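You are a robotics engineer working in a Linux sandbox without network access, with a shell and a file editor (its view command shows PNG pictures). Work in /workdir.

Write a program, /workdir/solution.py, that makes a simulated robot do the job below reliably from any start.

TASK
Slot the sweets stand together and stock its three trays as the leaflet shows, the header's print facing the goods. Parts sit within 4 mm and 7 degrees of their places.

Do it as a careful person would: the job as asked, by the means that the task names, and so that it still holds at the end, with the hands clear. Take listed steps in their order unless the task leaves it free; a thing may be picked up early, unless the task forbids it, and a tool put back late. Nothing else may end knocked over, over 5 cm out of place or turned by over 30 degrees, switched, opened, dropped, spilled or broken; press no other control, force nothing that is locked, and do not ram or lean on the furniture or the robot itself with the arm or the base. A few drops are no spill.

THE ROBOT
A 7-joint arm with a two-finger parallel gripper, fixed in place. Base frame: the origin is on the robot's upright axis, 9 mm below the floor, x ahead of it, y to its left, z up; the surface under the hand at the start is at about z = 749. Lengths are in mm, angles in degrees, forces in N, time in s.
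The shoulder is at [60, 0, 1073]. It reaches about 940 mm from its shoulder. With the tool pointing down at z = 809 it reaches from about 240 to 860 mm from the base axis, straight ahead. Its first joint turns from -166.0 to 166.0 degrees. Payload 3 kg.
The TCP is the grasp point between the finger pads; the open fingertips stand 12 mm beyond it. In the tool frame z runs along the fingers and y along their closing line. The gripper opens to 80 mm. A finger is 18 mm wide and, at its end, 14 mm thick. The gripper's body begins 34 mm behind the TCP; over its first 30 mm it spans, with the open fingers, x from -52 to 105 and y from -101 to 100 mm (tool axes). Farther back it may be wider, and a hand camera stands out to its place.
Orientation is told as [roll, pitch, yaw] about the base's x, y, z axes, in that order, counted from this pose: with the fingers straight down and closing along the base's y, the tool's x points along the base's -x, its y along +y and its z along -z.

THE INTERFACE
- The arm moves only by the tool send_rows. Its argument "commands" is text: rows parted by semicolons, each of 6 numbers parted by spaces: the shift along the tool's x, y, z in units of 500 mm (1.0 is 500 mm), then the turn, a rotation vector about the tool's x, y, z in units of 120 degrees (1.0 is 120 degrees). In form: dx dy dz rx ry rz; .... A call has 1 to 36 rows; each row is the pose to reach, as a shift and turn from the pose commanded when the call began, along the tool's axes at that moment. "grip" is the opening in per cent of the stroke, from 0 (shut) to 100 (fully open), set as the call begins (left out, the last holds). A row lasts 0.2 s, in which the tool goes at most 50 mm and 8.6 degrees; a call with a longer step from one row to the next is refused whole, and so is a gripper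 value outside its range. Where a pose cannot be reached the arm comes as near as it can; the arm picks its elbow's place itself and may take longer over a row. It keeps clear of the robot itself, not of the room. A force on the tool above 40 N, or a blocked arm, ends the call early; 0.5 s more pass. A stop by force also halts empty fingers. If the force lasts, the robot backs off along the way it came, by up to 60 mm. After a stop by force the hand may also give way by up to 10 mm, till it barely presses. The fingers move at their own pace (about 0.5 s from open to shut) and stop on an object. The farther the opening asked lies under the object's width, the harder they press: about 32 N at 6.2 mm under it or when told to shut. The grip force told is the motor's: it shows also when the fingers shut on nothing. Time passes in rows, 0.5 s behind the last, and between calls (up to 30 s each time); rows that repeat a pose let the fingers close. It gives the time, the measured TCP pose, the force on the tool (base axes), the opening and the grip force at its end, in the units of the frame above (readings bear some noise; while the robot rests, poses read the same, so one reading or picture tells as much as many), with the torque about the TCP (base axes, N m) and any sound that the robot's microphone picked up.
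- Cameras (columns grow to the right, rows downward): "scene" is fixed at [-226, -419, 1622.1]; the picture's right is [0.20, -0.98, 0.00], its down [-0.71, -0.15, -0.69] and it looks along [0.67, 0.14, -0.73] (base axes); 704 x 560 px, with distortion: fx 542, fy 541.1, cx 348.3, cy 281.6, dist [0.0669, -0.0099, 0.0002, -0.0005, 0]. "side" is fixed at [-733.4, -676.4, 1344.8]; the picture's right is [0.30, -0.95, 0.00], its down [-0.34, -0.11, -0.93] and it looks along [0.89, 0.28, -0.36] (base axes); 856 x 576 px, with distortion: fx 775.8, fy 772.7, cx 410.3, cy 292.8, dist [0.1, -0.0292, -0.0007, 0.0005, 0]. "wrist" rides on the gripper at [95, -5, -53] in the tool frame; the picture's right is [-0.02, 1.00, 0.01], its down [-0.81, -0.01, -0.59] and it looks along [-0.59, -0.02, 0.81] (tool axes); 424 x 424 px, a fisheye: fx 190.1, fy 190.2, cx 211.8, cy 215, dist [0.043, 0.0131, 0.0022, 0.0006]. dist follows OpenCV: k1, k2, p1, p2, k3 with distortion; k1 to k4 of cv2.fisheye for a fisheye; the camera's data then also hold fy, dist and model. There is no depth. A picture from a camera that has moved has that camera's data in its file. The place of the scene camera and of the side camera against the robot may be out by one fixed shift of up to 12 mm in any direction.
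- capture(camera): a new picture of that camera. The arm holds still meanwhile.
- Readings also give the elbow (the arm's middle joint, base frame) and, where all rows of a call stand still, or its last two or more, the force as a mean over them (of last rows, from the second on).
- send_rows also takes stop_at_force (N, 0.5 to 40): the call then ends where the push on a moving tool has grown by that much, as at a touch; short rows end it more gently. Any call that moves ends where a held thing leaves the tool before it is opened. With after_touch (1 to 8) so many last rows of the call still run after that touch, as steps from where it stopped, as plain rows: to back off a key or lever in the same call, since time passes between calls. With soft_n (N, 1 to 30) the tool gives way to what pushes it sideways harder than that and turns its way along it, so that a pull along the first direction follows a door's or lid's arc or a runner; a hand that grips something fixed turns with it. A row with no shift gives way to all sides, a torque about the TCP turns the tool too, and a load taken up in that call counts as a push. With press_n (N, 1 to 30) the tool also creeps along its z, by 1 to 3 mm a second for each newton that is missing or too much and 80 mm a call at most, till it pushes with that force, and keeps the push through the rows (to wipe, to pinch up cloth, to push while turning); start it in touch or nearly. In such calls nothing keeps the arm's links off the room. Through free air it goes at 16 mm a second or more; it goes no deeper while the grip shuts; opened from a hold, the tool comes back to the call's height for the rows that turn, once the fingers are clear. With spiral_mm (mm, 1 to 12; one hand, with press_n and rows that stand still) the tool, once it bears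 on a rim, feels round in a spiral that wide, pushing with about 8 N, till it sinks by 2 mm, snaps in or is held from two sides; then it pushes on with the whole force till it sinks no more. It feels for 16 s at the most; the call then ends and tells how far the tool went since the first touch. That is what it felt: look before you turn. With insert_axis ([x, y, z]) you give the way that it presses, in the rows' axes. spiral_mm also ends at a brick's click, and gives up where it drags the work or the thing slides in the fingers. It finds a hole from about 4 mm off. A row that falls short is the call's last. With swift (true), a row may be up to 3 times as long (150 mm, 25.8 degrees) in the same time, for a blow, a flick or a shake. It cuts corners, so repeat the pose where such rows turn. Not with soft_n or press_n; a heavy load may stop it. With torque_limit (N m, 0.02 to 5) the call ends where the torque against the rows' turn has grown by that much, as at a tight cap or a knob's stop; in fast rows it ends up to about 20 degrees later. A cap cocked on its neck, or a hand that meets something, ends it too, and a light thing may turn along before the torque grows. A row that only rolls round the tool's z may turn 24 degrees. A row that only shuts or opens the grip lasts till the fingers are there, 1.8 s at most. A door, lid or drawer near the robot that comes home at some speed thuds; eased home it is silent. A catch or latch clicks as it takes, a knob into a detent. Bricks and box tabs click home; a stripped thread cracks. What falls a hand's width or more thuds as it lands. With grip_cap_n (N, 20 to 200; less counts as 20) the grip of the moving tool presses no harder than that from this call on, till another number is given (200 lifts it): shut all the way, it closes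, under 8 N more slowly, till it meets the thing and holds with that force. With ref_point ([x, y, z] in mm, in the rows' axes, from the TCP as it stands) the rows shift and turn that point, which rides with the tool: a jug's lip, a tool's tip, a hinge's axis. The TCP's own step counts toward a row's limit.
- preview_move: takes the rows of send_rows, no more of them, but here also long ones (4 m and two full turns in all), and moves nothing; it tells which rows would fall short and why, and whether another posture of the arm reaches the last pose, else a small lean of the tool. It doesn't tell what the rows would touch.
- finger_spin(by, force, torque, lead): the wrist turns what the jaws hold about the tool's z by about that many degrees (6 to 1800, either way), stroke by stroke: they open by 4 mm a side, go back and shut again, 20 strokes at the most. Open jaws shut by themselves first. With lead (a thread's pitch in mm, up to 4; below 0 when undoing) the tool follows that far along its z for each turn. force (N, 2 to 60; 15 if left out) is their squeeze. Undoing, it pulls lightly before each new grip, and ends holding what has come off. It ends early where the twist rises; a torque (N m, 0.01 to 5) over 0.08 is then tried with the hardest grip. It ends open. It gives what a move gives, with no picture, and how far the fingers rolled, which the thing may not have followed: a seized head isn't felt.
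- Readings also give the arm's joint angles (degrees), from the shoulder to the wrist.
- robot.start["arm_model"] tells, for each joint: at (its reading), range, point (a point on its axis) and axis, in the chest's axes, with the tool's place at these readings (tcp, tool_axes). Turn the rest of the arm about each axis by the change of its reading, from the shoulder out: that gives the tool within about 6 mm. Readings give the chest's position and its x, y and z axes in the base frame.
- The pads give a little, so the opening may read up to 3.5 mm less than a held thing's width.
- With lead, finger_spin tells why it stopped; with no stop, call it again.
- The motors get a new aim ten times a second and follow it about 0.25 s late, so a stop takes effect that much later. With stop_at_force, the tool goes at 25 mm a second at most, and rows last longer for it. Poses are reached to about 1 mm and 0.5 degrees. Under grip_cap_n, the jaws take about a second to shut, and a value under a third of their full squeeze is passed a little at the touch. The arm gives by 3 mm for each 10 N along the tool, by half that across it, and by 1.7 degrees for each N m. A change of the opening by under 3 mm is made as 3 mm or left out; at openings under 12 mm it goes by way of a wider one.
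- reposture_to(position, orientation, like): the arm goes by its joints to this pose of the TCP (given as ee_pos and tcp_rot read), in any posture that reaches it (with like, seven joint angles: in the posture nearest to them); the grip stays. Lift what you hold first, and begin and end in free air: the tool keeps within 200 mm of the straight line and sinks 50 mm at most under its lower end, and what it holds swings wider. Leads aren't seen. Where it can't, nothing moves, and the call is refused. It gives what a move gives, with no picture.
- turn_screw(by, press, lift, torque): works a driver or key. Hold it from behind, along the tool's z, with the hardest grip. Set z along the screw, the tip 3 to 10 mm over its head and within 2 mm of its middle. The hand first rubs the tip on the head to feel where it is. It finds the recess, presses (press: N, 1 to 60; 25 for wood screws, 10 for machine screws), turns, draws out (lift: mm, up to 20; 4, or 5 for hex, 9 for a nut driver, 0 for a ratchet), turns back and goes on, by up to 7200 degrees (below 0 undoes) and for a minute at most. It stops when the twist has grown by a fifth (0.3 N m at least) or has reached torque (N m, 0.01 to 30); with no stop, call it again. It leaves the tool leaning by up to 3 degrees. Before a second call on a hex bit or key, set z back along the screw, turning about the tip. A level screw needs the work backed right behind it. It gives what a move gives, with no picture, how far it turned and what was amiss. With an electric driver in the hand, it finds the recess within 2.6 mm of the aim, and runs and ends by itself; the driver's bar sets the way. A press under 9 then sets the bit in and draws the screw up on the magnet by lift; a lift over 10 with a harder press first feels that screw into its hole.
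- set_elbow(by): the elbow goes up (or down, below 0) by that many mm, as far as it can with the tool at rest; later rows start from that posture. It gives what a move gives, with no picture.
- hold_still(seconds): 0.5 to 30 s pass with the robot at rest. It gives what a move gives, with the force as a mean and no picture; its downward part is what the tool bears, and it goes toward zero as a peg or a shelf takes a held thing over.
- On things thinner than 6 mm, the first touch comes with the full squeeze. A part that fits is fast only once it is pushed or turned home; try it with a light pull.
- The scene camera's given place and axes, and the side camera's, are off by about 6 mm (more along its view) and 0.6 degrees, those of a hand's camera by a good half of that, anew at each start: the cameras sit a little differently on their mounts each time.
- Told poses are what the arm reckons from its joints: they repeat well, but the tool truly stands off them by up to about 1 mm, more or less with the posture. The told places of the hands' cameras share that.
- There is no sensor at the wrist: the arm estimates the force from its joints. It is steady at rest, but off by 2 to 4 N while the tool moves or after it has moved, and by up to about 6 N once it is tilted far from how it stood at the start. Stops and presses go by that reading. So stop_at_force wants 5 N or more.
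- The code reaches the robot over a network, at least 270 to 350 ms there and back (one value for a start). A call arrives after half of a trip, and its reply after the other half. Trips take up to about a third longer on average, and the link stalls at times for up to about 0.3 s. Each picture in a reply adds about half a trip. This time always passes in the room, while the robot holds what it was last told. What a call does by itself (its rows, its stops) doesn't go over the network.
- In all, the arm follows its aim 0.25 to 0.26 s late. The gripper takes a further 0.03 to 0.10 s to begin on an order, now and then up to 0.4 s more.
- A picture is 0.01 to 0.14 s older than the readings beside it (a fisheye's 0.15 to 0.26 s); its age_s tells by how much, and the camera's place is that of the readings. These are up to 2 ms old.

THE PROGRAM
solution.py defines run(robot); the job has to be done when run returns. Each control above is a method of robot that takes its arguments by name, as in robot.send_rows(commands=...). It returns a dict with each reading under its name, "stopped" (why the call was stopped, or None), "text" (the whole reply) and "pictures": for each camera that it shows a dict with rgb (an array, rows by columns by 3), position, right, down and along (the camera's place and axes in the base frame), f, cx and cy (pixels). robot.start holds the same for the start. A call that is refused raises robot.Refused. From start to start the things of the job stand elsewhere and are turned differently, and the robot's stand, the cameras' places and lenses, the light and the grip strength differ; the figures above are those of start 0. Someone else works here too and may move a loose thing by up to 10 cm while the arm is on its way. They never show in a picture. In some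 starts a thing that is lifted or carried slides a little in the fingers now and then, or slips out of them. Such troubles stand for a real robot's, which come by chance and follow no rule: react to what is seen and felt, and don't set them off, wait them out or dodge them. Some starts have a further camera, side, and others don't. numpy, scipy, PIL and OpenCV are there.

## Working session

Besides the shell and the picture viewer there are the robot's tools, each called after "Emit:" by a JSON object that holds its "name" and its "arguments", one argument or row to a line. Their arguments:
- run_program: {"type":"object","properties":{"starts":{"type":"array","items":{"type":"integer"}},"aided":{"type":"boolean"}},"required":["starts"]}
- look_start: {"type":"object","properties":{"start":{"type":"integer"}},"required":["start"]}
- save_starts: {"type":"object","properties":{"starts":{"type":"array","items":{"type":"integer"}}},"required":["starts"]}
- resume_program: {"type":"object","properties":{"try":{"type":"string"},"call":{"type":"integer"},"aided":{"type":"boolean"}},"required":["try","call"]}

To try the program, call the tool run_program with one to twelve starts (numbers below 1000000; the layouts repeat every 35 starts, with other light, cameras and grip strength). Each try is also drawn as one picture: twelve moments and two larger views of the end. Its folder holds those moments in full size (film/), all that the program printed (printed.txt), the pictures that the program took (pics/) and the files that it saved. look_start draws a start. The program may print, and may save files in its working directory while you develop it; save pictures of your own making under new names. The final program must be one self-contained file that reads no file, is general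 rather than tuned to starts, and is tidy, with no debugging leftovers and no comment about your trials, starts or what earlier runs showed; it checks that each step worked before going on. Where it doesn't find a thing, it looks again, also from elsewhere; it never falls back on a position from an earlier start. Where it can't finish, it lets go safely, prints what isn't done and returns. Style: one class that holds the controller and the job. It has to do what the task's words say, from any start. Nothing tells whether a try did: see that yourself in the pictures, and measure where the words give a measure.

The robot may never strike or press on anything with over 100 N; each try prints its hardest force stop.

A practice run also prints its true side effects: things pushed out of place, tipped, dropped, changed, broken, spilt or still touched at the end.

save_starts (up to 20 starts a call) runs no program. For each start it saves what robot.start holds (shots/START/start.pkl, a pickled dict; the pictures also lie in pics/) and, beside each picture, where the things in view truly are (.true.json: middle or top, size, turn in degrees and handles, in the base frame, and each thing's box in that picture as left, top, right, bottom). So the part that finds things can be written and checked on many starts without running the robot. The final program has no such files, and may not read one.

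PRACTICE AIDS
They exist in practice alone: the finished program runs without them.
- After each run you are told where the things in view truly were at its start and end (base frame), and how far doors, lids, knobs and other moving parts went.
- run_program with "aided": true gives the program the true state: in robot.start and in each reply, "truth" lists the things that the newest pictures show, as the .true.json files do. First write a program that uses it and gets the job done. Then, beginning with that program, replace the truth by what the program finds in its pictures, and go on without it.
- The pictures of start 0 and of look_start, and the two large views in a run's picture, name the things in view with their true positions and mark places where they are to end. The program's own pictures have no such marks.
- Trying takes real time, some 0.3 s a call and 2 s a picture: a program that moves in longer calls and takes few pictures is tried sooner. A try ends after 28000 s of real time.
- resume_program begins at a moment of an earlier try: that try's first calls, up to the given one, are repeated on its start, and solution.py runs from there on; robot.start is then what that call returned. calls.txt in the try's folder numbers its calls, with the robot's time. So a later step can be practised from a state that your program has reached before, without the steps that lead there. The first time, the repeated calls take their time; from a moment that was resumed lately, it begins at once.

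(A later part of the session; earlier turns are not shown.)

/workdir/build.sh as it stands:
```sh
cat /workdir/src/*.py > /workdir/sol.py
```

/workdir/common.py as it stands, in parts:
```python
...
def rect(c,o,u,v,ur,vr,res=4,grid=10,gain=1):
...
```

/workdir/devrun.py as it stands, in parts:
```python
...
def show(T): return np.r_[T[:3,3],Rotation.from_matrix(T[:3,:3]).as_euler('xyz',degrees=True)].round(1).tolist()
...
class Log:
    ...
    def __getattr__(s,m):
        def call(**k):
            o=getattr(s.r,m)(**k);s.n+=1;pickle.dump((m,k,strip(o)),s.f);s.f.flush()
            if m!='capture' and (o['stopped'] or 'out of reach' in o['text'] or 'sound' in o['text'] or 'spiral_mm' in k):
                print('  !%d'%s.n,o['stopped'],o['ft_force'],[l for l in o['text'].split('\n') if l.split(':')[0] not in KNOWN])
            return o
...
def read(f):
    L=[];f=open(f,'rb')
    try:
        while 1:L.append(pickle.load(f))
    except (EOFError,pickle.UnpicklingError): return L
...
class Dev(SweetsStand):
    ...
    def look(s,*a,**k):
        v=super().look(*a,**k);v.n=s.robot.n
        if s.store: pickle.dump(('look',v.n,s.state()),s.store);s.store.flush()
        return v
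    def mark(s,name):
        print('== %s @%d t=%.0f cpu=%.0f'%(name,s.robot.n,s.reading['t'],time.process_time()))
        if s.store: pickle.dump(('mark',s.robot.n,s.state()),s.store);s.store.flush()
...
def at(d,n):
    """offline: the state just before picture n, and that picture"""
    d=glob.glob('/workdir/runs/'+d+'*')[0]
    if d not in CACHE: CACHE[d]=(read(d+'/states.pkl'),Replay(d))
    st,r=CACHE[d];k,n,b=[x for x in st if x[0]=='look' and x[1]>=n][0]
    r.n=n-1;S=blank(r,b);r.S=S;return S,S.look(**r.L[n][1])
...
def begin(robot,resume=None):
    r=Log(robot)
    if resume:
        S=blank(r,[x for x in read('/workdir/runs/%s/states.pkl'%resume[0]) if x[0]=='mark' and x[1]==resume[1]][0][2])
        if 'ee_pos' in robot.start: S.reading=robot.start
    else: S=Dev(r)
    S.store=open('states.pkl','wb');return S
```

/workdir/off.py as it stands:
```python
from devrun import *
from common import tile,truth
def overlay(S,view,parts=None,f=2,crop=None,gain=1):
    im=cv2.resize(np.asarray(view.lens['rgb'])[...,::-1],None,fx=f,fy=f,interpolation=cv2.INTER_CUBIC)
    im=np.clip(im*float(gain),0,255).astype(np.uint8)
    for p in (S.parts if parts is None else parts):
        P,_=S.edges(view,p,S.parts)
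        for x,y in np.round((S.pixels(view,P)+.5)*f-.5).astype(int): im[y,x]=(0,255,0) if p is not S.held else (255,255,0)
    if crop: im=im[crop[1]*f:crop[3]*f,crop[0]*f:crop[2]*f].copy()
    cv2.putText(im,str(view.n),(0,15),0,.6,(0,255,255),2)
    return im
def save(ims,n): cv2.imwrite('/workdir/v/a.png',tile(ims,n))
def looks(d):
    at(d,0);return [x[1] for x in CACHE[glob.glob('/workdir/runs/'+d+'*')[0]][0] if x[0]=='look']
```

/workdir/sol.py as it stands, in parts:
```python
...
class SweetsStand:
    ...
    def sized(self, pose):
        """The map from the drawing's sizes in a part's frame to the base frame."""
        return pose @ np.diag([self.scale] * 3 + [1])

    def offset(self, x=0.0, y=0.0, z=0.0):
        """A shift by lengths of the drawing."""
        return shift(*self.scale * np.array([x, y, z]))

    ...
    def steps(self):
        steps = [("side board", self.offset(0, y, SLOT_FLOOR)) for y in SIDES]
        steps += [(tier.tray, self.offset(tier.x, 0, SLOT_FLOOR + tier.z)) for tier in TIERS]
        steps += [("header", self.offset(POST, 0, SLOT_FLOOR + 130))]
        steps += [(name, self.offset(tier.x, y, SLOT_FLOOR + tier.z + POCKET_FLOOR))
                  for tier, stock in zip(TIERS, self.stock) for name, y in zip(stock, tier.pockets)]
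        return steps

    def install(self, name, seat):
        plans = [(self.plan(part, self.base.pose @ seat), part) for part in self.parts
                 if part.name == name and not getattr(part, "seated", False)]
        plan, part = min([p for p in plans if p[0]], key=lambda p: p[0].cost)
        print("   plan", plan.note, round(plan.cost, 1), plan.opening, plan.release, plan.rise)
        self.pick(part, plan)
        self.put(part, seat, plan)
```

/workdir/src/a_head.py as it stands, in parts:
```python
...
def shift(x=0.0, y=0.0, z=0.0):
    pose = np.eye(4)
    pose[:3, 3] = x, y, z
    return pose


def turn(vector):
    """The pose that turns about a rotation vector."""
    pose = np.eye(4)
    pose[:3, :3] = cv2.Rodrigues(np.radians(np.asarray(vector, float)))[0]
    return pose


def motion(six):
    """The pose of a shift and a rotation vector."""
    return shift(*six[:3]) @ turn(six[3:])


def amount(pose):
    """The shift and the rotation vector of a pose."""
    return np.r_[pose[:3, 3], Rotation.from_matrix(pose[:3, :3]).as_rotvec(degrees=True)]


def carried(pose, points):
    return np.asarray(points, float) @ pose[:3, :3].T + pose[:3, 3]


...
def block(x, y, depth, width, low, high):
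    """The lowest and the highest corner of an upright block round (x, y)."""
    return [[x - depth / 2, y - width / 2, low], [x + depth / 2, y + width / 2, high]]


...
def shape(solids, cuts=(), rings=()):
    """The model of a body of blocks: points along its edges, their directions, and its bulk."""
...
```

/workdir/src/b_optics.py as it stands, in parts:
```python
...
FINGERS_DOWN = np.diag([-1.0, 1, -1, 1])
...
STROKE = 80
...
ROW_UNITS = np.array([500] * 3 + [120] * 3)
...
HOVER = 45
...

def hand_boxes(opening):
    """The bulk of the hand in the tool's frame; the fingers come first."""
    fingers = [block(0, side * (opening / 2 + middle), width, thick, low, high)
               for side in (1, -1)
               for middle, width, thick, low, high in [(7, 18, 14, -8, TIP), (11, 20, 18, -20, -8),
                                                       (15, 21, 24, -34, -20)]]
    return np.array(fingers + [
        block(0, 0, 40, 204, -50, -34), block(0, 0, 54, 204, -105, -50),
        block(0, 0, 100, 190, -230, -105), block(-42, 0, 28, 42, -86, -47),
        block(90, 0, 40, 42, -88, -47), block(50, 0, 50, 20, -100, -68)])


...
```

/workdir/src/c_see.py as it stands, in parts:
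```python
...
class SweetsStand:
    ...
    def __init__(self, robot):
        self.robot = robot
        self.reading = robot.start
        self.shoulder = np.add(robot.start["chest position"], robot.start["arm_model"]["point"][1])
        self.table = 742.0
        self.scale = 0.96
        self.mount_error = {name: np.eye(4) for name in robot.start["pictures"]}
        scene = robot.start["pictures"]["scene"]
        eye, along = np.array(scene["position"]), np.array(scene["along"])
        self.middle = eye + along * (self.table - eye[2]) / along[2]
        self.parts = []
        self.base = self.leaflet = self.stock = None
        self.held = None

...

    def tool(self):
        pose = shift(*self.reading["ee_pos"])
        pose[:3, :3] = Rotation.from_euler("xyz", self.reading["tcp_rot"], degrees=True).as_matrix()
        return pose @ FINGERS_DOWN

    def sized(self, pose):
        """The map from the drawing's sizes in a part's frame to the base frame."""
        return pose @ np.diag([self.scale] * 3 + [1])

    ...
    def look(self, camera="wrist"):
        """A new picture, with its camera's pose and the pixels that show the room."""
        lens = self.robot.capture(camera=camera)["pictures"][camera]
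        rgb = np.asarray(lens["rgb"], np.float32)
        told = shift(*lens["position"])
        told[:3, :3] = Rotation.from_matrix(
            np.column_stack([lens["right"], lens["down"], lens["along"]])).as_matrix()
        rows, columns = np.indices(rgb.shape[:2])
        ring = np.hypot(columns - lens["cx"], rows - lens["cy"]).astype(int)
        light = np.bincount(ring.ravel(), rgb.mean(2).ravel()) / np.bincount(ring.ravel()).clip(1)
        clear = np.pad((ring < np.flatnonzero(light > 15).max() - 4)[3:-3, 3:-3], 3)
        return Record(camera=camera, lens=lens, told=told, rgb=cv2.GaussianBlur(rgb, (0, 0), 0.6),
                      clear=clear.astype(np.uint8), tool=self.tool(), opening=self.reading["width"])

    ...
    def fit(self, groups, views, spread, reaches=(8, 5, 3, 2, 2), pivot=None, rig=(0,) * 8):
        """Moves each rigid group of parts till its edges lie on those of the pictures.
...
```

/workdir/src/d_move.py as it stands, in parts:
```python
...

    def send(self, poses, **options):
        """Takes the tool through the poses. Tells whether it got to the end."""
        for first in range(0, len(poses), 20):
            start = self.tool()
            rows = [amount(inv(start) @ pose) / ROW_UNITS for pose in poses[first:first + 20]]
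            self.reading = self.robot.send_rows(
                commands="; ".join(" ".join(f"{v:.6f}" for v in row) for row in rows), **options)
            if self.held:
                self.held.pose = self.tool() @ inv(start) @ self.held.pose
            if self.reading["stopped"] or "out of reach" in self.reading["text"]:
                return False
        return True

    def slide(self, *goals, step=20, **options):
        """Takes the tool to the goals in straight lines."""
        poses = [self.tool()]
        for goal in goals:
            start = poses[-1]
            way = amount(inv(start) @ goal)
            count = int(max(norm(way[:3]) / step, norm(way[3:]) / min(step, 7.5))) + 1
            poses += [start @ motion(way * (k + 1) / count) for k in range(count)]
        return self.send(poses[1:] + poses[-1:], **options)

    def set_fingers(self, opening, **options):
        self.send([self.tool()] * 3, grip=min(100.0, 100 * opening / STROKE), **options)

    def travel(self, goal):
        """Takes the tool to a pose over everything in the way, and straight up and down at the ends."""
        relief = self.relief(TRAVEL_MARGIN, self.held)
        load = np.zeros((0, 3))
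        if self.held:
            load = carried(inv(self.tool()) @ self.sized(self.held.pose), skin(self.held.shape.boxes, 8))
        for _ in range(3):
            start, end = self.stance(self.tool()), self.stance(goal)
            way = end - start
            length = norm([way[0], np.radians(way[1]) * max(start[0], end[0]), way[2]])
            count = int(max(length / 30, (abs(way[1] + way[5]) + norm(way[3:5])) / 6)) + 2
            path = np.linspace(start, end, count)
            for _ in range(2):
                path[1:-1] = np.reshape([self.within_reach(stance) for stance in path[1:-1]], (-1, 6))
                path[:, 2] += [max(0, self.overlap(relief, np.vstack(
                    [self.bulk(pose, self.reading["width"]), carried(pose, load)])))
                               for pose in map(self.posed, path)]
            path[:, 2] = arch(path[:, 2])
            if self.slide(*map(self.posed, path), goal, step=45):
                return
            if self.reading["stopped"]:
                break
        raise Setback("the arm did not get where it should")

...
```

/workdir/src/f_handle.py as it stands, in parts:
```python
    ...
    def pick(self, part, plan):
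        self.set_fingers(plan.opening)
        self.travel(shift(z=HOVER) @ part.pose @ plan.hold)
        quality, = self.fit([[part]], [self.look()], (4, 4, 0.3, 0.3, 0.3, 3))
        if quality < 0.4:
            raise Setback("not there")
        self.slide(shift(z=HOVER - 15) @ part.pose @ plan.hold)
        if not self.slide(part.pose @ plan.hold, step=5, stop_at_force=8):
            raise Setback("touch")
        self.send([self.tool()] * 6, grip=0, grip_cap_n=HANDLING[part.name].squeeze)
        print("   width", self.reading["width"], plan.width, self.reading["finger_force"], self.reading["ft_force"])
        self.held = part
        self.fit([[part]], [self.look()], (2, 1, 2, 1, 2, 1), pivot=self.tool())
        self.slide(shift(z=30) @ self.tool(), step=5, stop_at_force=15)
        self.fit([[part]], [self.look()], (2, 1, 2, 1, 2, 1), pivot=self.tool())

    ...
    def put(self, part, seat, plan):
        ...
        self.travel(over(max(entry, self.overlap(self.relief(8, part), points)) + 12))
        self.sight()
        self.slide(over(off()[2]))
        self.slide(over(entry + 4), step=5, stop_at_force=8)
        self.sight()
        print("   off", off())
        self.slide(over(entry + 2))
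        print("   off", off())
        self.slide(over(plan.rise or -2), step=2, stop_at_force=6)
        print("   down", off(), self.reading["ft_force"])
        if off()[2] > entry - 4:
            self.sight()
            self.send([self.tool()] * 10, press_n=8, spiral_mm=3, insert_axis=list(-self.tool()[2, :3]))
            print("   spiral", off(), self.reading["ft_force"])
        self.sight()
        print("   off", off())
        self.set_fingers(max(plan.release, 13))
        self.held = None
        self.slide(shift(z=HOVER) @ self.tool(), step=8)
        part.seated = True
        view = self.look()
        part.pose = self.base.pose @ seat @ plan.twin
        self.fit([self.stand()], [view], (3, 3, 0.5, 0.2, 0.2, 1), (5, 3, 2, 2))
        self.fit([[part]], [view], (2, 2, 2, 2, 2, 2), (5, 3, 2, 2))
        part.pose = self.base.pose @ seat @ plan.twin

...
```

```bash
cd /workdir && cat runs/007_start2/out.txt | cut -c1-260
```

```text
== side board @32 t=96 cpu=30
   plan ((27, 0, 92), 0, -26, 0, 0) 10.5 23.611360352577215 15.611360352577213 0
   fit pick [36] side board q0.89 [0.8, 0.2, -0.0, -0.0, -0.0, -0.1]
   width 5.8 5.611360352577213 42.6 [-0.5, -1.6, 0.5]
   fit pick [40] side board q0.86 [0.1, 0.8, 0.0, 0.0, -0.3, -0.2]
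   fit pick [42] side board q0.88 [-0.4, -0.5, -0.1, -0.0, -0.1, 0.0]
   fit sight [45] base q0.99 [0.2, 0.4, -0.1, -0.1, -0.0, -0.1]
   fit sight [45] side board q0.87 [-0.0, 0.4, 0.1, -0.1, 0.2, 0.1]
   fit sight [48] base q0.93 [-0.4, -0.2, 0.4, 0.2, 0.1, -0.1]
   fit sight [48] side board q0.89 [0.5, 0.1, -0.3, -0.1, -0.5, -0.1]
   off [ 0.07  0.15 16.73 -0.16 -0.36 -0.2 ]
   off [-0.25  0.16 14.86  0.02  0.14  0.28]
  !50 stopped in row 6: the force on the tool changed by as much as was asked; the commanded pose now lies on the row's line, as far along as the tool got [-1.0, -1.1, 1.7] ["stopped in row 6: the force on the tool changed by as much as was asked; the commande
   down [-0.92 -0.16  8.65  0.2   0.34  0.07] [-1.0, -1.1, 1.7]
   fit sight [51] base q0.99 [-0.5, -0.3, 0.3, -0.1, 0.0, 0.2]
   fit sight [51] side board q0.89 [-0.5, -0.1, 0.4, 0.1, 0.3, 0.1]
   off [-0.6  -0.02  8.92  0.37  0.58 -0.02]
   fit put [54] base q0.81 [-0.3, -0.3, 0.1, 0.2, 0.0, -0.0]
   fit put [54] side board q0.85 [1.0, -0.1, 5.8, 0.1, 0.6, 0.0]
== side board @54 t=137 cpu=30
   plan ((77, 0, 172), 0, 0, 0, 0) 15.1 23.611360352577215 15.611360352577213 0
   fit pick [58] side board q0.91 [0.2, 0.8, 0.0, -0.2, 0.0, 0.0]
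   width 5.4 5.611360352577213 43.4 [-0.4, -1.3, 1.6]
   fit pick [62] side board q0.95 [-0.2, 0.4, 0.0, -0.4, 0.2, -0.3]
   fit pick [64] side board q0.90 [-0.0, -0.2, -0.5, -0.1, -0.1, -0.0]
   fit sight [67] base q0.87 [0.8, 0.2, -0.7, -0.1, 0.1, 0.1]
   fit sight [67] side board q0.86 [-0.1, 0.2, 0.5, 0.1, -0.1, 0.0]
   fit sight [70] base q0.85 [0.2, 0.0, -0.2, 0.0, -0.1, -0.0]
   fit sight [70] side board q0.90 [0.3, 0.2, 0.2, -0.0, -0.1, 0.0]
   off [-0.06 -0.16 18.05 -0.19  0.1   0.19]
   off [ 0.35  0.22 15.01  0.31 -0.1   0.19]
  !72 stopped in row 6: the force on the tool changed by as much as was asked; the commanded pose now lies on the row's line, as far along as the tool got [0.6, -1.4, 1.1] ["stopped in row 6: the force on the tool changed by as much as was asked; the commanded
   down [0.35 0.21 7.93 0.31 0.   0.09] [0.6, -1.4, 1.1]
   fit sight [73] base q0.86 [-0.3, -0.1, -0.1, 0.0, -0.0, 0.1]
   fit sight [73] side board q0.89 [-0.5, -0.1, 0.1, -0.0, 0.0, -0.1]
   off [-0.03  0.14  8.13  0.26  0.06 -0.03]
   fit put [76] base q0.85 [0.1, -0.3, -0.1, 0.2, 0.1, -0.0]
   fit put [76] side board q0.85 [0.8, 0.3, 1.0, 0.3, 0.8, 0.2]
== white tray @76 t=175 cpu=31
   plan ((0, 0, 16.0), 90, 0, 180, 0) 3.8 62.890882820617705 54.890882820617705 0
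   fit pick [80] white tray q0.93 [0.5, 0.2, 0.2, -0.1, -0.1, -0.0]
   width 44.6 44.890882820617705 43.1 [-0.7, -1.3, 3.2]
   fit pick [84] white tray q0.94 [-0.0, 0.2, 0.3, -0.0, -0.0, -0.0]
   fit pick [86] white tray q0.93 [-0.2, -0.1, 0.4, -0.1, -0.0, 0.0]
   fit sight [88] base q0.78 [-0.1, 0.2, 0.1, -0.1, -0.2, -0.0]
   fit sight [88] white tray q0.93 [0.1, 0.2, 0.2, 0.0, -0.0, 0.0]
   fit sight [91] base q0.79 [0.1, 0.4, 0.4, -0.1, -0.0, -0.1]
   fit sight [91] white tray q0.91 [-0.0, -0.4, -0.2, 0.0, 0.1, -0.1]
   off [ 0.12  0.11 16.7   0.15 -0.26  0.16]
   off [ 0.24  0.36 15.01 -0.35 -0.06  0.16]
  !93 stopped in row 10: the force on the tool changed by as much as was asked; the commanded pose now lies on the row's line, as far along as the tool got [-0.7, -2.0, -0.3] ["stopped in row 10: the force on the tool changed by as much as was asked; the comma
   down [-0.24  0.05  2.21  0.05 -0.16  0.06] [-0.7, -2.0, -0.3]
   fit sight [94] base q0.78 [-0.0, 0.0, -0.2, 0.1, -0.2, -0.0]
   fit sight [94] white tray q0.93 [0.2, 0.1, 0.0, -0.2, 0.1, 0.0]
   off [-0.35 -0.01  2.66  0.15 -0.02  0.14]
   fit put [97] base q0.74 [-0.8, -0.3, 1.0, -0.0, 0.2, 0.1]
   fit put [97] white tray q0.89 [-0.6, -0.1, 0.2, -0.0, 2.5, 0.0]
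== black tray @97 t=211 cpu=32
   plan ((0, 0, 16.0), 90, 0, 180, 0) 3.5 62.890882820617705 54.890882820617705 0
   fit pick [100] black tray q0.93 [0.1, -0.2, 0.2, -0.0, 0.0, -0.2]
   width 44.6 44.890882820617705 43.2 [-1.2, -2.5, 5.4]
   fit pick [104] black tray q0.93 [1.1, 0.1, 0.2, -0.1, -0.1, -0.1]
   fit pick [106] black tray q0.95 [0.2, 0.2, -0.3, -0.0, -0.0, -0.0]
   fit sight [108] base q0.87 [0.2, 0.3, 0.3, 0.1, -0.0, -0.1]
   fit sight [108] black tray q0.93 [0.1, -0.4, 0.1, 0.0, -0.1, -0.1]
   fit sight [111] base q0.89 [0.3, -0.2, -0.4, -0.1, -0.0, -0.0]
   fit sight [111] black tray q0.93 [-0.0, 0.2, 0.5, -0.1, -0.1, 0.1]
   off [-0.14 -0.5  17.54  0.04  0.1  -0.08]
   off [-0.05  0.38 15.34  0.04  0.1  -0.08]
  !113 stopped in row 10: the force on the tool changed by as much as was asked; the commanded pose now lies on the row's line, as far along as the tool got [-2.1, -1.8, -0.5] ["stopped in row 10: the force on the tool changed by as much as was asked; the comm
   down [ 0.59 -0.02  0.84 -0.26  0.    0.02] [-2.1, -1.8, -0.5]
   fit sight [114] base q0.89 [0.2, 0.0, -0.1, 0.0, 0.0, 0.1]
   fit sight [114] black tray q0.94 [0.3, -0.1, -0.3, -0.1, 0.1, -0.0]
   off [-0.02  0.1   0.68 -0.23 -0.16 -0.05]
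   fit put [117] base q0.96 [0.3, -0.2, 0.2, 0.0, -0.2, 0.0]
   fit put [117] black tray q0.97 [0.0, -0.1, 0.3, 0.2, 0.2, -0.0]
== brown tray @117 t=247 cpu=33
   plan ((0, 50, 16.0), 90, 0, 180, 0) 8.9 56.890882820617705 54.890882820617705 0
   fit pick [120] brown tray q0.93 [0.4, -0.0, -0.3, -0.2, 0.0, -0.0]
   width 44.6 44.890882820617705 43.4 [-1.4, -1.0, -0.1]
   fit pick [124] brown tray q0.89 [0.5, 0.0, 0.5, 0.1, 0.7, 0.3]
   fit pick [126] brown tray q0.87 [0.6, 0.3, 0.5, 0.0, 0.0, 0.0]
   fit sight [128] base q0.97 [0.1, 0.2, -0.2, -0.1, -0.1, -0.0]
   fit sight [128] brown tray q0.93 [-0.0, -0.0, -0.4, 0.0, -0.2, 0.0]
   fit sight [131] base q0.95 [-0.0, 0.0, 0.6, -0.1, -0.1, 0.0]
   fit sight [131] brown tray q0.88 [0.1, -0.2, 0.7, 0.0, -0.0, -0.0]
   off [ 0.62  0.05 17.57 -0.07  0.04 -0.33]
   off [-0.24  0.52 14.88 -0.06  0.04  0.17]
   down [ 0.37 -0.16 -0.71  0.04 -0.16  0.17] [-2.0, -1.0, 3.5]
   fit sight [134] base q0.95 [0.2, -0.3, -0.6, -0.0, 0.4, 0.1]
   fit sight [134] brown tray q0.90 [0.0, 0.2, -0.5, -0.1, 0.0, -0.1]
   off [-0.33 -0.12 -0.38  0.13 -0.57  0.01]
   fit put [137] base q0.94 [-0.1, 0.4, -0.7, 0.1, 0.0, -0.1]
   fit put [137] brown tray q0.94 [0.0, -0.1, -0.2, -0.2, 0.0, 0.1]
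== header @137 t=284 cpu=33
   plan ((0, 30, 91), 90, 0, 0, 0) 3.4 21.74090690171814 13.740906901718143 0
   fit pick [140] header q0.98 [-1.1, 1.5, -0.0, 0.1, 0.1, -0.2]
   width 3.6 3.740906901718142 42.6 [0.4, -0.9, 0.0]
   fit pick [144] header q0.97 [-0.8, -0.2, -1.2, 0.2, 0.2, -0.0]
   fit pick [146] header q0.97 [0.1, -0.6, -0.4, -0.0, 0.0, 0.1]
   fit sight [148] base q0.97 [0.2, 0.2, -0.5, 0.0, -0.0, 0.0]
   fit sight [148] header q0.95 [-0.2, -0.0, 0.3, 0.1, 0.1, -0.0]
   fit sight [151] base q0.96 [-0.3, -0.0, 0.1, 0.0, 0.0, -0.0]
   fit sight [151] header q0.97 [-0.3, 0.2, 0.1, 0.2, -0.0, 0.0]
   off [ 0.18  0.67 49.98  0.09  0.05  0.37]
   off [ 0.99  0.11 49.18  0.09  0.05 -0.13]
   down [ 0.14 -0.28 -0.92 -0.11 -0.25 -0.03] [-0.8, -2.3, 5.5]
   fit sight [155] base q0.97 [-0.0, -0.1, 0.0, -0.2, -0.0, 0.0]
   fit sight [155] header q0.97 [0.2, 0.4, -0.2, 0.4, -0.1, 0.0]
   off [ 0.41 -0.18 -1.18  0.51 -0.3  -0.05]
   fit put [158] base q0.97 [0.5, -0.0, 0.2, 0.0, -0.2, -0.0]
   fit put [158] header q0.98 [0.3, 0.2, -1.2, 0.4, -0.1, -0.0]
== end @158 t=323 cpu=34
```

```bash
cd /workdir && grep '!50' runs/007_start2/out.txt; ls runs/007_start2/film; python3 - <<'EOF'
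from off import *
save([overlay(*at('007_start2',n),f=2,crop=(20,20,404,380)) for n in (48,70,91,151)],2)
EOF
```

```text
  !50 stopped in row 6: the force on the tool changed by as much as was asked; the commanded pose now lies on the row's line, as far along as the tool got [-1.0, -1.1, 1.7] ["stopped in row 6: the force on the tool changed by as much as was asked; the commanded pose now lies on the row's line, as far along as the tool got"]
00_0s.png
01_20s.png
02_44s.png
03_54s.png
04_103s.png
05_125s.png
06_152s.png
07_183s.png
08_219s.png
09_247s.png
10_291s.png
11_324s.png
```

View /workdir/v/a.png

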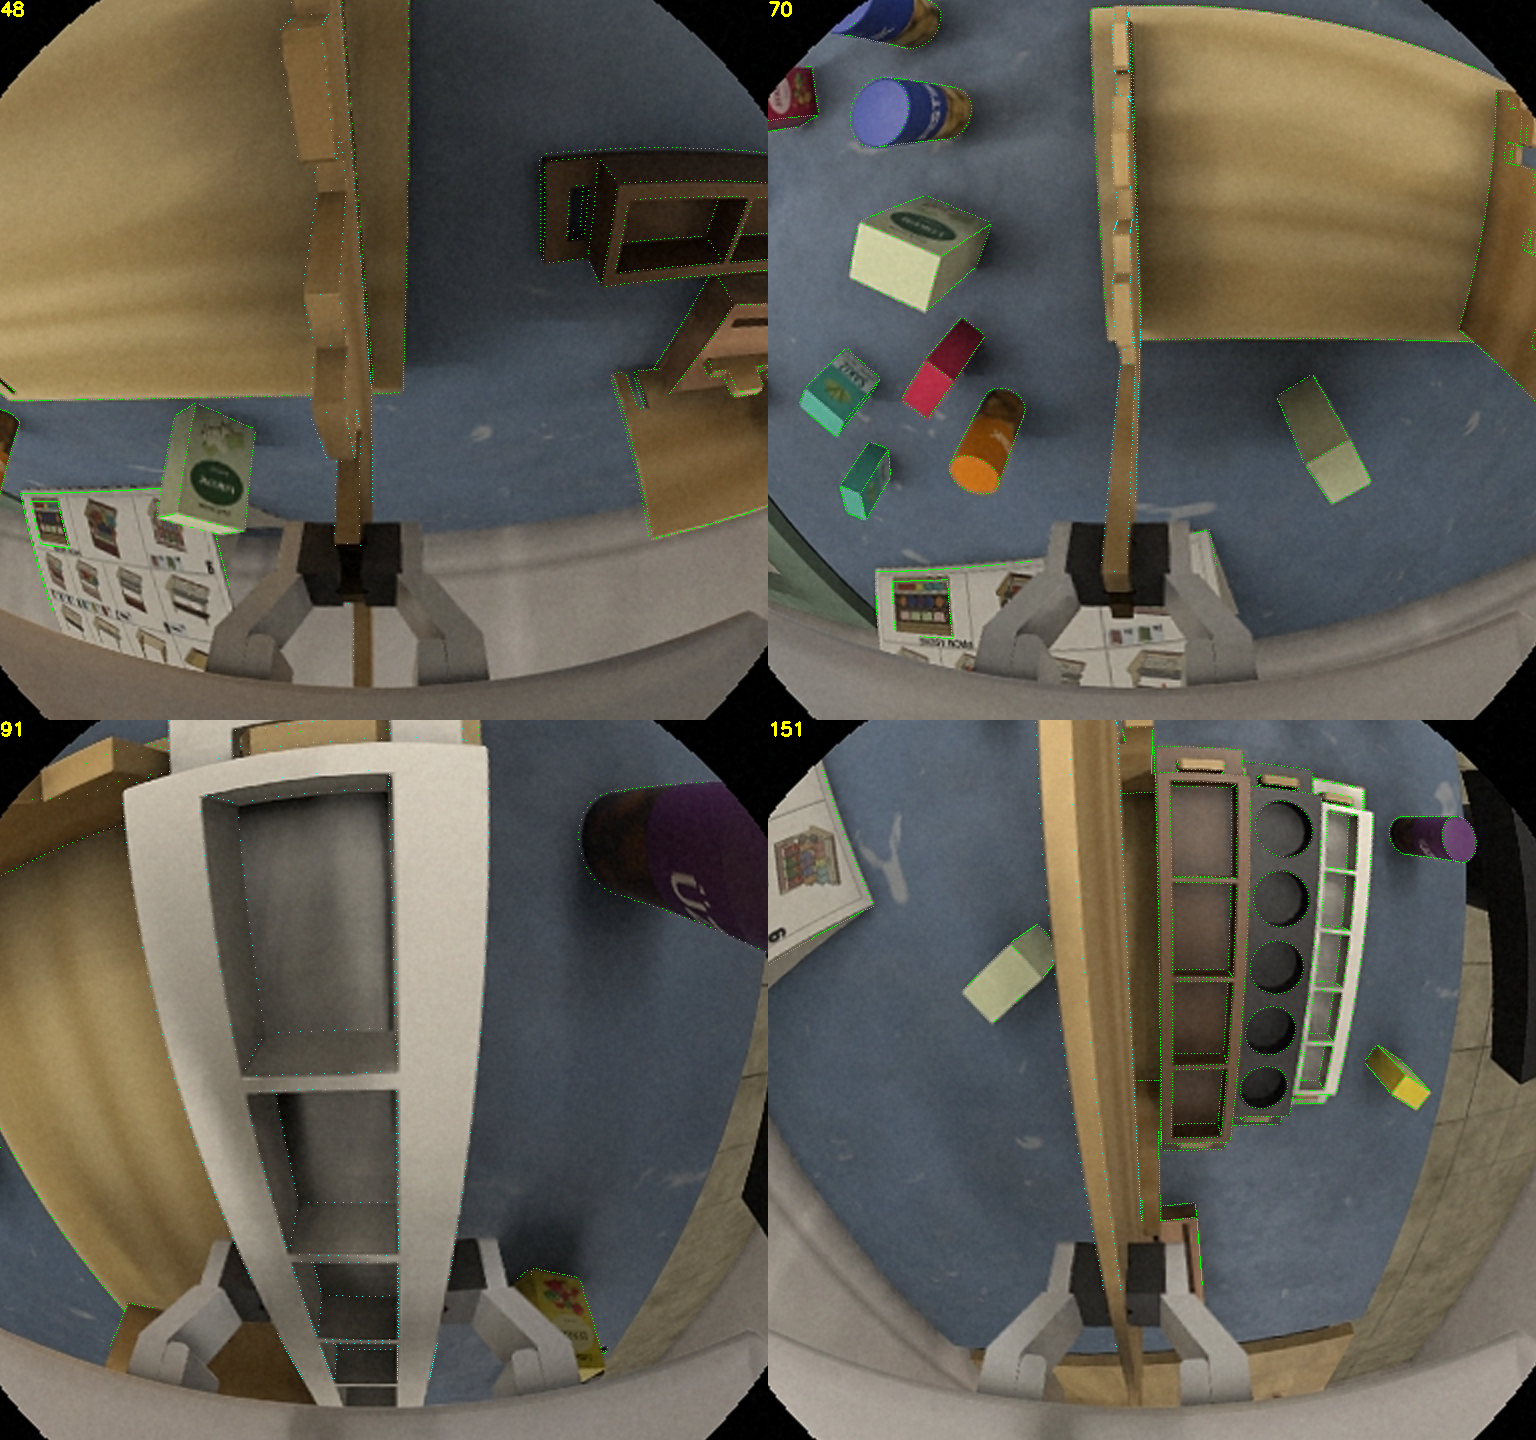

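```bash
cd /workdir && cat > t5.py <<'EOF'
from off import *
def tool(r):
    p=shift(*r['ee_pos']);p[:3,:3]=Rotation.from_euler('xyz',r['tcp_rot'],degrees=True).as_matrix();return p@FINGERS_DOWN
if __name__=='__main__':
  L=read('runs/007_start2/log.pkl');aim=tool(L[0][2]);mount=None
  def cam(c):
    t=shift(*c['position']);t[:3,:3]=np.column_stack([c['right'],c['down'],c['along']]);return t
  mount=inv(aim)@cam(L[0][2]['pictures']['wrist'])
  for n,(m,k,r) in enumerate(L):
    if m=='send_rows':
        rows=np.array([[float(x) for x in row.split()] for row in k['commands'].split(';')])*ROW_UNITS
        old=aim;aim=aim@motion(rows[-1]);T=tool(r)
        if r['stopped']: aim=T
        e=np.r_[(T-aim)[:3,3],amount(T@inv(aim))[3:]]
        if 30<n<50 or n>113: print(n,len(rows),(aim-old)[:3,3].round(),e.round(2).tolist(),r['ft_force'])
    elif m=='capture' and (30<n<50):
        T=cam(r['pictures']['wrist'])@inv(mount);print('      cam',np.r_[(T-aim)[:3,3],amount(T@inv(aim))[3:]].round(2).tolist())
EOF
python3 t5.py
```

```text
31 5 [  6. -86.  -3.] [-0.08, 0.3, -0.6, 0.19, 0.01, -0.09] [-0.2, -0.2, -0.5]
      cam [0.13, 0.29, 0.3, 0.15, 0.09, -0.18]
33 3 [0. 0. 0.] [0.22, 0.4, 0.5, 0.19, 0.01, -0.09] [-0.1, -0.6, -0.2]
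34 20 [ 98. 486. -39.] [-0.13, 0.26, -0.05, 0.01, 0.27, -0.01] [-0.4, 0.2, 1.0]
35 18 [-165.  361.  -36.] [-0.47, 1.06, 0.35, -0.01, 0.01, -0.11] [-2.0, -0.9, 1.8]
      cam [-0.25, 0.75, 0.61, 0.07, -0.03, -0.21]
37 2 [  0.   0. -15.] [-0.15, 0.52, 0.43, -0.01, -0.16, -0.03] [0.0, -0.8, 1.3]
38 8 [ -0.   1. -30.] [-0.24, -0.11, 0.3, -0.02, -0.41, 0.0] [-0.1, -1.3, 1.5]
39 6 [0. 0. 0.] [-0.14, -0.31, 0.5, 0.28, -0.03, 0.02] [-0.5, -1.6, 0.5]
      cam [-0.18, -0.09, 0.82, 0.32, -0.08, -0.08]
41 7 [ 0.  0. 30.] [-0.65, 0.34, -0.2, 0.28, -0.03, -0.08] [-0.4, -0.8, 0.2]
      cam [-0.28, 0.17, -0.11, 0.37, -0.06, -0.09]
43 20 [ -47. -186.   65.] [-0.81, 0.31, -0.05, -0.08, -0.13, 0.29] [-0.5, 0.9, 0.6]
44 10 [-46. -78. -62.] [-0.07, 0.05, -0.22, 0.03, -0.13, -0.12] [0.2, 0.2, 1.5]
      cam [-0.04, 0.17, 0.1, 0.03, -0.09, -0.11]
46 2 [-0.  0.  0.] [0.16, 0.23, -0.44, -0.07, -0.33, 0.21] [0.5, 0.3, 0.3]
47 5 [ -0.  -0. -16.] [-0.03, -0.11, 0.15, 0.09, -0.1, -0.01] [-0.4, 0.3, 0.9]
      cam [0.46, -0.09, -0.0, 0.05, -0.06, -0.1]
49 2 [ 0. -0. -2.] [0.05, 0.13, -0.15, 0.15, 0.02, 0.27] [-1.4, 1.1, 1.2]
115 3 [0. 0. 0.] [0.0, 0.0, 0.1, 0.0, -0.0, -0.0] [-0.8, -1.5, -0.5]
116 7 [-0.  0. 45.] [-0.5, -0.2, 0.7, 0.0, -0.0, -0.0] [-0.5, -1.3, 0.6]
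118 3 [0. 0. 0.] [-0.5, -0.2, 0.6, 0.0, -0.0, -0.0] [-0.8, -1.4, 0.6]
119 19 [ 97. 335. -58.] [-0.31, -0.14, -0.52, -0.42, -0.15, -0.17] [-0.8, -1.1, 1.2]
121 2 [ -1.   0. -14.] [0.22, -0.21, -0.78, -0.21, -0.13, 0.2] [-0.9, -2.0, -0.8]
122 7 [ -1.   0. -30.] [-0.21, -0.19, -0.54, -0.0, -0.11, -0.03] [-1.7, -1.0, -0.3]
123 6 [0. 0. 0.] [-0.31, -0.19, -0.34, -0.02, -0.21, -0.03] [-1.4, -1.0, -0.1]
125 8 [ 0. -0. 30.] [-0.32, 0.02, -1.04, -0.17, 0.12, -0.03] [-0.9, -1.4, -0.1]
127 18 [ -34. -309.  162.] [-0.09, 0.63, 0.79, -0.17, 0.16, 0.19] [-1.2, -0.5, -0.5]
129 2 [-0.  0. -0.] [-0.15, 0.5, 0.31, -0.27, 0.13, -0.06] [-0.6, -0.7, 0.5]
130 20 [  0.   1. -91.] [0.27, -0.15, 0.65, -0.37, 0.11, -0.31] [-1.4, -1.6, 0.3]
132 2 [-1.  0. -2.] [-0.0, 0.51, 0.38, -0.41, 0.17, -0.14] [-0.4, -2.2, 0.3]
133 10 [  0.  -1. -17.] [0.07, 0.16, 1.7, -0.43, 0.02, 0.03] [-2.0, -1.0, 3.5]
135 3 [0. 0. 0.] [0.07, 0.16, 0.6, -0.25, -0.06, -0.07] [-2.0, -1.8, -0.1]
136 7 [ 0. -0. 45.] [-0.07, 0.25, 0.3, -0.25, -0.06, -0.07] [-1.9, -0.5, 1.3]
138 3 [0. 0. 0.] [-0.17, 0.25, 0.2, -0.25, -0.06, -0.07] [-1.4, -0.3, 1.6]
139 18 [171. 318.  -7.] [0.35, 0.45, -0.43, -0.24, -0.11, -0.15] [-0.7, -1.1, 0.4]
141 2 [ -1.   1. -16.] [-0.04, 0.38, -0.26, -0.31, -0.22, 0.05] [-0.6, -1.6, 1.9]
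142 8 [  0.   0. -30.] [-0.05, 0.11, -0.37, -0.07, 0.1, 0.25] [-0.1, -1.0, 0.0]
143 6 [0. 0. 0.] [0.05, 0.11, -0.17, -0.1, 0.0, 0.15] [0.4, -0.9, 0.0]
145 7 [-0. -0. 30.] [-0.15, -0.04, -0.77, -0.07, 0.1, 0.15] [-1.7, -1.7, -0.3]
147 20 [-144. -348.  159.] [-0.31, 0.34, 0.08, -0.39, 0.12, 0.04] [0.2, 0.9, 0.3]
149 2 [ 2. -0.  0.] [-0.35, 0.7, 0.88, -0.09, -0.02, -0.13] [-1.7, -1.6, -0.5]
150 5 [  0.  -0. -18.] [-0.1, 0.93, 0.05, -0.14, 0.08, 0.19] [-0.2, -0.6, 0.4]
152 2 [-0. -0. -1.] [0.86, 0.4, 0.52, -0.04, 0.1, 0.07] [0.0, -1.5, 0.5]
153 20 [ -1.   0. -39.] [0.12, 0.67, 1.92, 0.44, -0.26, 0.07] [0.2, -1.7, 4.0]
154 7 [  0.  -0. -13.] [-0.06, 0.75, 2.94, 0.25, -0.45, 0.04] [-0.8, -2.3, 5.5]
156 3 [0. 0. 0.] [-0.26, 0.65, 3.04, 0.15, -0.42, 0.04] [-0.6, -2.2, -0.5]
157 7 [ 0.  0. 45.] [0.01, 0.33, 0.54, -0.18, -0.18, 0.04] [-2.6, -1.3, 0.3]
```

```bash
cd /workdir && python3 - <<'EOF'
from off import *
from common import rect
ims=[]
for n in (120,140,146):
    S,v=at('007_start2',n);r=[p for p in S.parts if p.name=='rack'][0];T=S.sized(r.pose)
    ims.append(rect(v.lens,carried(T,23*Z),T[:3,0],T[:3,1],(-60,60),(-110,110),res=4,gain=1.5))
save(ims,3)
EOF
```

```text
(no output)
```

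View /workdir/v/a.png

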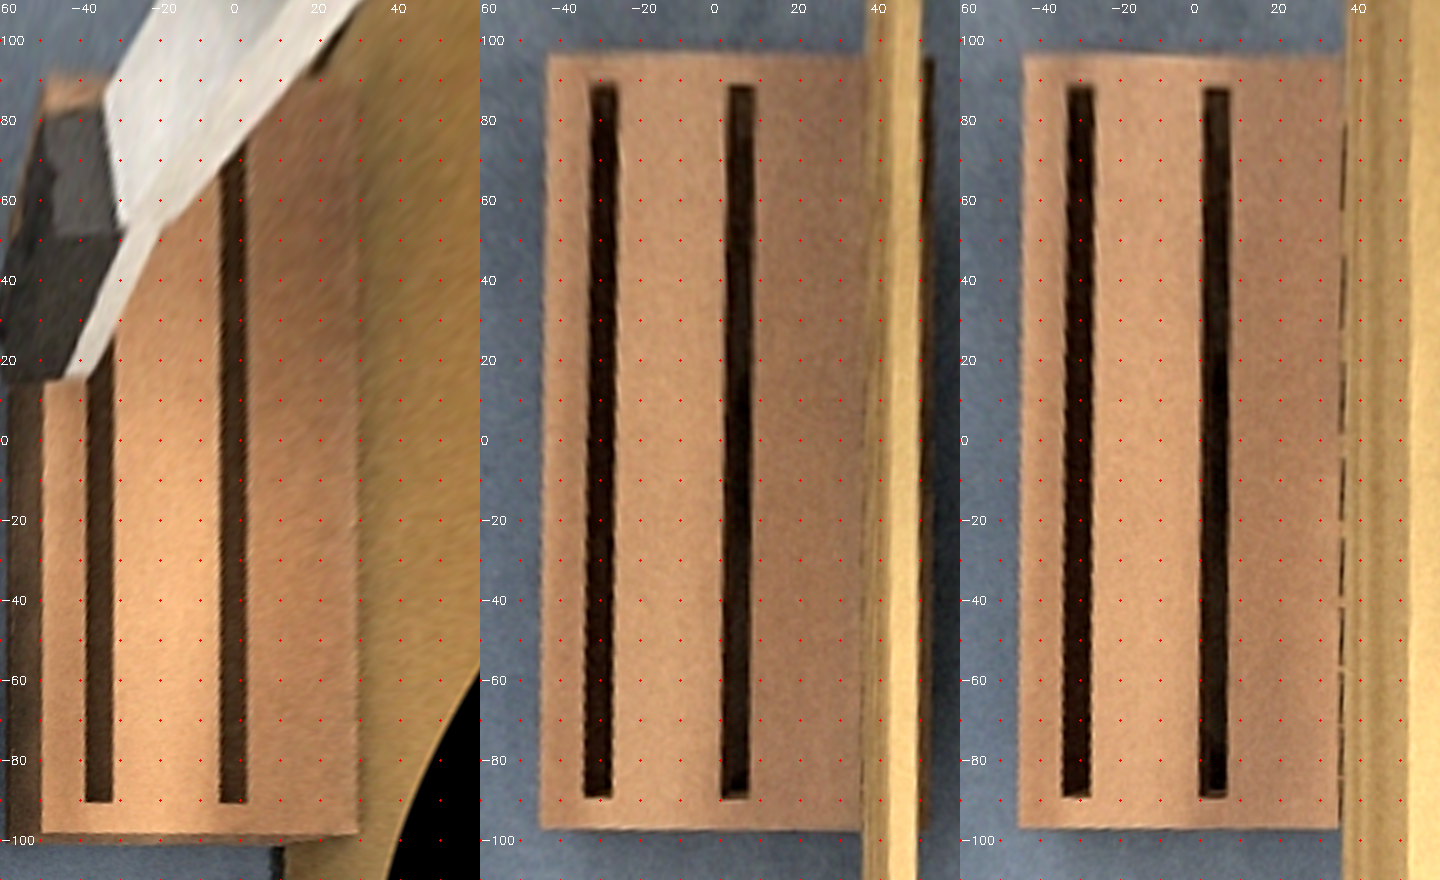

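```bash
cd /workdir && python3 - <<'EOF'
from off import *
V=[at('007_start2',n)[1] for n in looks('007_start2') if n>=64]
S,v=at('007_start2',140);r=[p for p in S.parts if p.name=='rack'][0];h=[p for p in S.parts if p.name=='header'][0];p0=r.pose
for H in (18,19,20,21):
    r.shape=shape([block(0,0,100,200,0,H)],[block(x,0,7,182,5,H) for x in(-35,0)]);r.pose=p0
    q=S.fit([[r]],V,(4,4,3,0,0,1),(8,5,3,2,2));print(H,q,r.pose[2,3]-S.table,show(inv(r.pose)@h.pose))
EOF
python3 - <<'EOF'
p='/workdir/src/d_move.py';s=open(p).read()
a=s.index("    def send(");b=s.index("    def travel(")
s=s[:a]+'''    def send(self, poses, **options):
        """Takes the tool through the poses. Tells whether it got to the end.

        Rows count from the commanded pose, which is not told: aim keeps track of it and is drawn a
        little toward each reading."""
        for first in range(0, len(poses), 20):
            some = poses[first:first + 20]
            rows = [amount(inv(self.aim) @ pose) / ROW_UNITS for pose in some]
            self.reading = self.robot.send_rows(
                commands="; ".join(" ".join(f"{v:.6f}" for v in row) for row in rows), **options)
            self.note_tool(told_pose(self.reading))
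            if self.reading["stopped"] or "out of reach" in self.reading["text"]:
                self.aim = self.tool
                return False
            self.aim = some[-1] @ motion(0.15 * amount(inv(some[-1]) @ self.tool))
        return True

    def slide(self, *goals, step=20, **options):
        """Takes the tool to the goals in straight lines."""
        poses = [self.aim]
        for goal in goals:
            start = poses[-1]
            way = amount(inv(start) @ goal)
            count = int(max(norm(way[:3]) / step, norm(way[3:]) / min(step, 7.5))) + 1
            poses += [start @ motion(way * (k + 1) / count) for k in range(count)]
        return self.send(poses[1:] + poses[-1:], **options)

    def set_fingers(self, opening, **options):
        self.send([self.aim] * 5, grip=min(100.0, 100 * opening / STROKE), **options)

'''+s[b:]
open(p,'w').write(s)
p='/workdir/src/c_see.py';s=open(p).read()
a=s.index("    def tool(self)");b=s.index("    def sized(")
s=s[:a]+'''    def note_tool(self, pose):
        if self.held:
            self.held.pose = pose @ inv(self.tool) @ self.held.pose
        self.tool = pose

'''+s[b:]
s=s.replace('''        told = shift(*lens["position"])
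        told[:3, :3] = Rotation.from_matrix(
            np.column_stack([lens["right"], lens["down"], lens["along"]])).as_matrix()
''','''        told = camera_pose(lens)
        if camera == "wrist":
            self.note_tool(told @ inv(self.mount))
''')
s=s.replace('''        self.shoulder =''','''        self.tool = self.aim = told_pose(robot.start)
        self.mount = inv(self.tool) @ camera_pose(robot.start["pictures"]["wrist"])
        self.shoulder =''')
open(p,'w').write(s)
p='/workdir/src/b_optics.py';s=open(p).read()
s=s.replace('''def hand_boxes(''','''def told_pose(reading):
    pose = shift(*reading["ee_pos"])
    pose[:3, :3] = Rotation.from_euler("xyz", reading["tcp_rot"], degrees=True).as_matrix()
    return pose @ FINGERS_DOWN


def camera_pose(lens):
    pose = shift(*lens["position"])
    pose[:3, :3] = Rotation.from_matrix(np.column_stack([lens["right"], lens["down"], lens["along"]])).as_matrix()
    return pose


def hand_boxes(''')
open(p,'w').write(s)
p='/workdir/src/f_handle.py';s=open(p).read()
s=s.replace("self.send([self.tool()] * 6, grip=0, ","self.set_fingers(0, ").replace("stop_at_force=6","stop_at_force=11")
s=s.replace("shift(z=30) @ self.tool()","shift(z=30) @ self.aim").replace("shift(z=HOVER) @ self.tool()","shift(z=HOVER) @ self.aim")
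open(p,'w').write(s)
EOF
sed -i 's/self\.tool()/self.tool/g' src/*.py; sh build.sh
sed -i "s/print('  !%d'%s.n,o\['stopped'\],o\['ft_force'\],\[l for/print('  !%d'%s.n,o['ft_force'],[l.replace('the force on the tool changed by as much as was asked','F').split('; the commanded')[0] for/" devrun.py
python3 - <<'EOF'
from off import *
L=read('runs/007_start2/log.pkl');print([ (k,v) for k,v in L[2][2].items() if k!='pictures'],{k:v for k,v in L[2][2]['pictures']['wrist'].items() if k!='rgb'})
M=[amount(inv(told_pose(L[0][2]))@camera_pose(L[0][2]['pictures']['wrist']))]+[amount(inv(told_pose(L[n-1][2]))@camera_pose(L[n][2]['pictures']['wrist'])) for n in range(len(L)) if L[n][0]=='capture']
print(M[0].round(2),np.mean(M,0).round(2),np.std(M,0).round(2))
EOF
```

```text
   fit <module> [151, 155, 158] rack q0.86 [-1.3, -0.1, 5.1, -0.0, -0.0, -0.2]
18 [0.85768381] 5.095059985953412 [34.3, -0.5, -0.5, -0.1, 0.0, 0.3]
   fit <module> [151, 155, 158] rack q0.86 [-1.3, -0.1, 4.2, -0.0, 0.0, -0.2]
19 [0.86291079] 4.1689698243893645 [34.2, -0.5, 0.4, -0.1, 0.0, 0.2]
   fit <module> [151, 155, 158] rack q0.87 [-1.3, -0.1, 3.2, 0.0, -0.0, -0.2]
20 [0.86548223] 3.2291664358826893 [34.3, -0.5, 1.3, -0.1, 0.0, 0.2]
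   fit <module> [151, 155, 158] rack q0.89 [-1.3, -0.1, 2.3, -0.0, -0.0, -0.2]
21 [0.88796816] 2.27277288460175 [34.3, -0.5, 2.3, -0.1, 0.0, 0.3]Traceback (most recent call last):
  File "<stdin>", line 2, in <module>
KeyError: 'wrist'
```

```bash
cd /workdir && python3 - <<'EOF'
from off import *
L=read('runs/007_start2/log.pkl')
M=[amount(inv(told_pose(L[0][2]))@camera_pose(L[0][2]['pictures']['wrist']))]+[amount(inv(told_pose(L[n-1][2]))@camera_pose(L[n][2]['pictures']['wrist'])) for n in range(len(L)) if L[n][0]=='capture']
print(M[0].round(2),np.mean(M,0).round(2),np.std(M,0).round(2))
EOF
sed -i 's/^RACK = .*/RACK = shape([block(0, 0, 100, 200, 0, 23.3)], [block(x, 0, 7, 182, RACK_FLOOR, 23.3) for x in (0, -RACK_PITCH)])/' src/a_head.py; sh build.sh
cat > solution.py <<'EOF'
import sys; sys.path.insert(0,'/workdir')
from devrun import *
def run(robot):
    S=begin(robot,('007_start2',137))
    s0=read('/workdir/runs/007_start2/log.pkl')[0][2]
    S.mount=inv(told_pose(s0))@camera_pose(s0['pictures']['wrist']);S.tool=S.aim=told_pose(S.reading)
    sys.stdout=open('out.txt','w',buffering=1)
    S.quiet=False
    h,r=[[p for p in S.parts if p.name==n][0] for n in('header','rack')]
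    S.set_fingers(0)
    P=r.pose@S.offset(0,-125,0)@shift(z=20)@FINGERS_DOWN
    P=r.pose@S.offset(-80,0,0)@shift(z=20)@turn(-35*Y)@FINGERS_DOWN
    S.travel(P);S.look()
    for k in range(4):
        S.slide(shift(*8*r.pose[:3,0])@S.aim,step=2,stop_at_force=12);print(S.reading['ft_force'],show(inv(r.pose)@S.tool))
        if S.reading['stopped']:break
    S.slide(P);S.slide(shift(z=100)@P);S.fit([[r,h]],[S.look()],(10,10,0,0,0,5),(20,15,10,6,4,2))
    for name,seat in S.steps()[5:]:
        S.mark(name)
        try:S.install(name,seat)
        except ValueError: print('no plan')
    S.mark('end')
EOF
```

```text
[ 90.91   6.34 -52.6  -24.8  -26.6   89.17] [ 90.77   6.39 -52.67 -24.81 -26.68  89.17] [0.17 0.2  0.24 0.06 0.05 0.03]
```

Emit:
{"name": "resume_program", "arguments": {
  "try": "007_start2",
  "call": 137,
  "aided": true
}}

```text
start 2: the program ran to its end; ended at 986 s after 326 calls; force stops 0; side effects: none; picture: runs/008_start2/film.png
truly, at the start (base frame, mm): side board middle [615.0, 308.0, 825.0], turned -14.0 degrees; side board middle [647.0, 300.0, 825.0], turned -14.0 degrees; white stand tray middle [451.0, 300.0, 746.0], turned -111.0 degrees; mint gum pack middle [458.0, -384.0, 764.0], turned 22.0 degrees; mint gum pack middle [538.0, -435.0, 764.0], turned -41.0 degrees; lemon drop pack middle [356.0, 120.0, 764.0], turned 132.0 degrees; cherry drop pack middle [476.0, -285.0, 764.0], turned -66.0 degrees; cherry drop pack middle [261.0, -304.0, 764.0], turned -15.0 degrees; black stand tray middle [373.0, 376.0, 746.0], turned -108.0 degrees; hazelnut tube middle [205.0, -454.0, 772.0], turned 29.0 degrees; peanut tube middle [341.0, -216.0, 772.0], turned 153.0 degrees; raisin tube middle [296.0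, -77.0, 772.0], turned 155.0 degrees; peanut tube middle [277.0, -210.0, 772.0], turned 41.0 degrees; hazelnut tube middle [532.0, -282.0, 772.0], turned 158.0 degrees; brown stand tray middle [542.0, 263.0, 746.0], turned -97.0 degrees; rose delight pack middle [404.0, -537.0, 771.0], turned -137.0 degrees
truly, at the end (base frame, mm): side board middle [507.0, 76.0, 824.0], turned -111.0 degrees; side board middle [424.0, -137.0, 824.0], turned -111.0 degrees; white stand tray middle [407.0, -7.0, 774.0], turned -111.0 degrees; mint gum pack middle [447.0, 68.0, 804.0], turned 69.0 degrees; mint gum pack middle [422.0, 33.0, 797.0], turned 68.0 degrees; lemon drop pack middle [408.0, -7.0, 797.0], turned -110.0 degrees; cherry drop pack middle [376.0, -85.0, 797.0], turned -111.0 degrees; cherry drop pack middle [392.0, -46.0, 797.0], turned 69.0 degrees; black stand tray middle [453.0, -25.0, 802.0], turned -112.0 degrees; hazelnut tube middle [422.0, -104.0, 833.0], turned 128.0 degrees; peanut tube middle [468.0, 13.0, 833.0], turned 121.0 degrees; raisin tube middle [453.0, -24.0, 833.0], turned -45.0 degrees; peanut tube middle [438.0, -65.0, 833.0], turned -171.0 degrees; hazelnut tube middle [485.0, 54.0, 833.0], turned -163.0 degrees; brown stand tray middle [498.0, -43.0, 830.0], turned -111.0 degrees; rose delight pack middle [533.0, 29.0, 868.0], turned -111.0 degrees
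```

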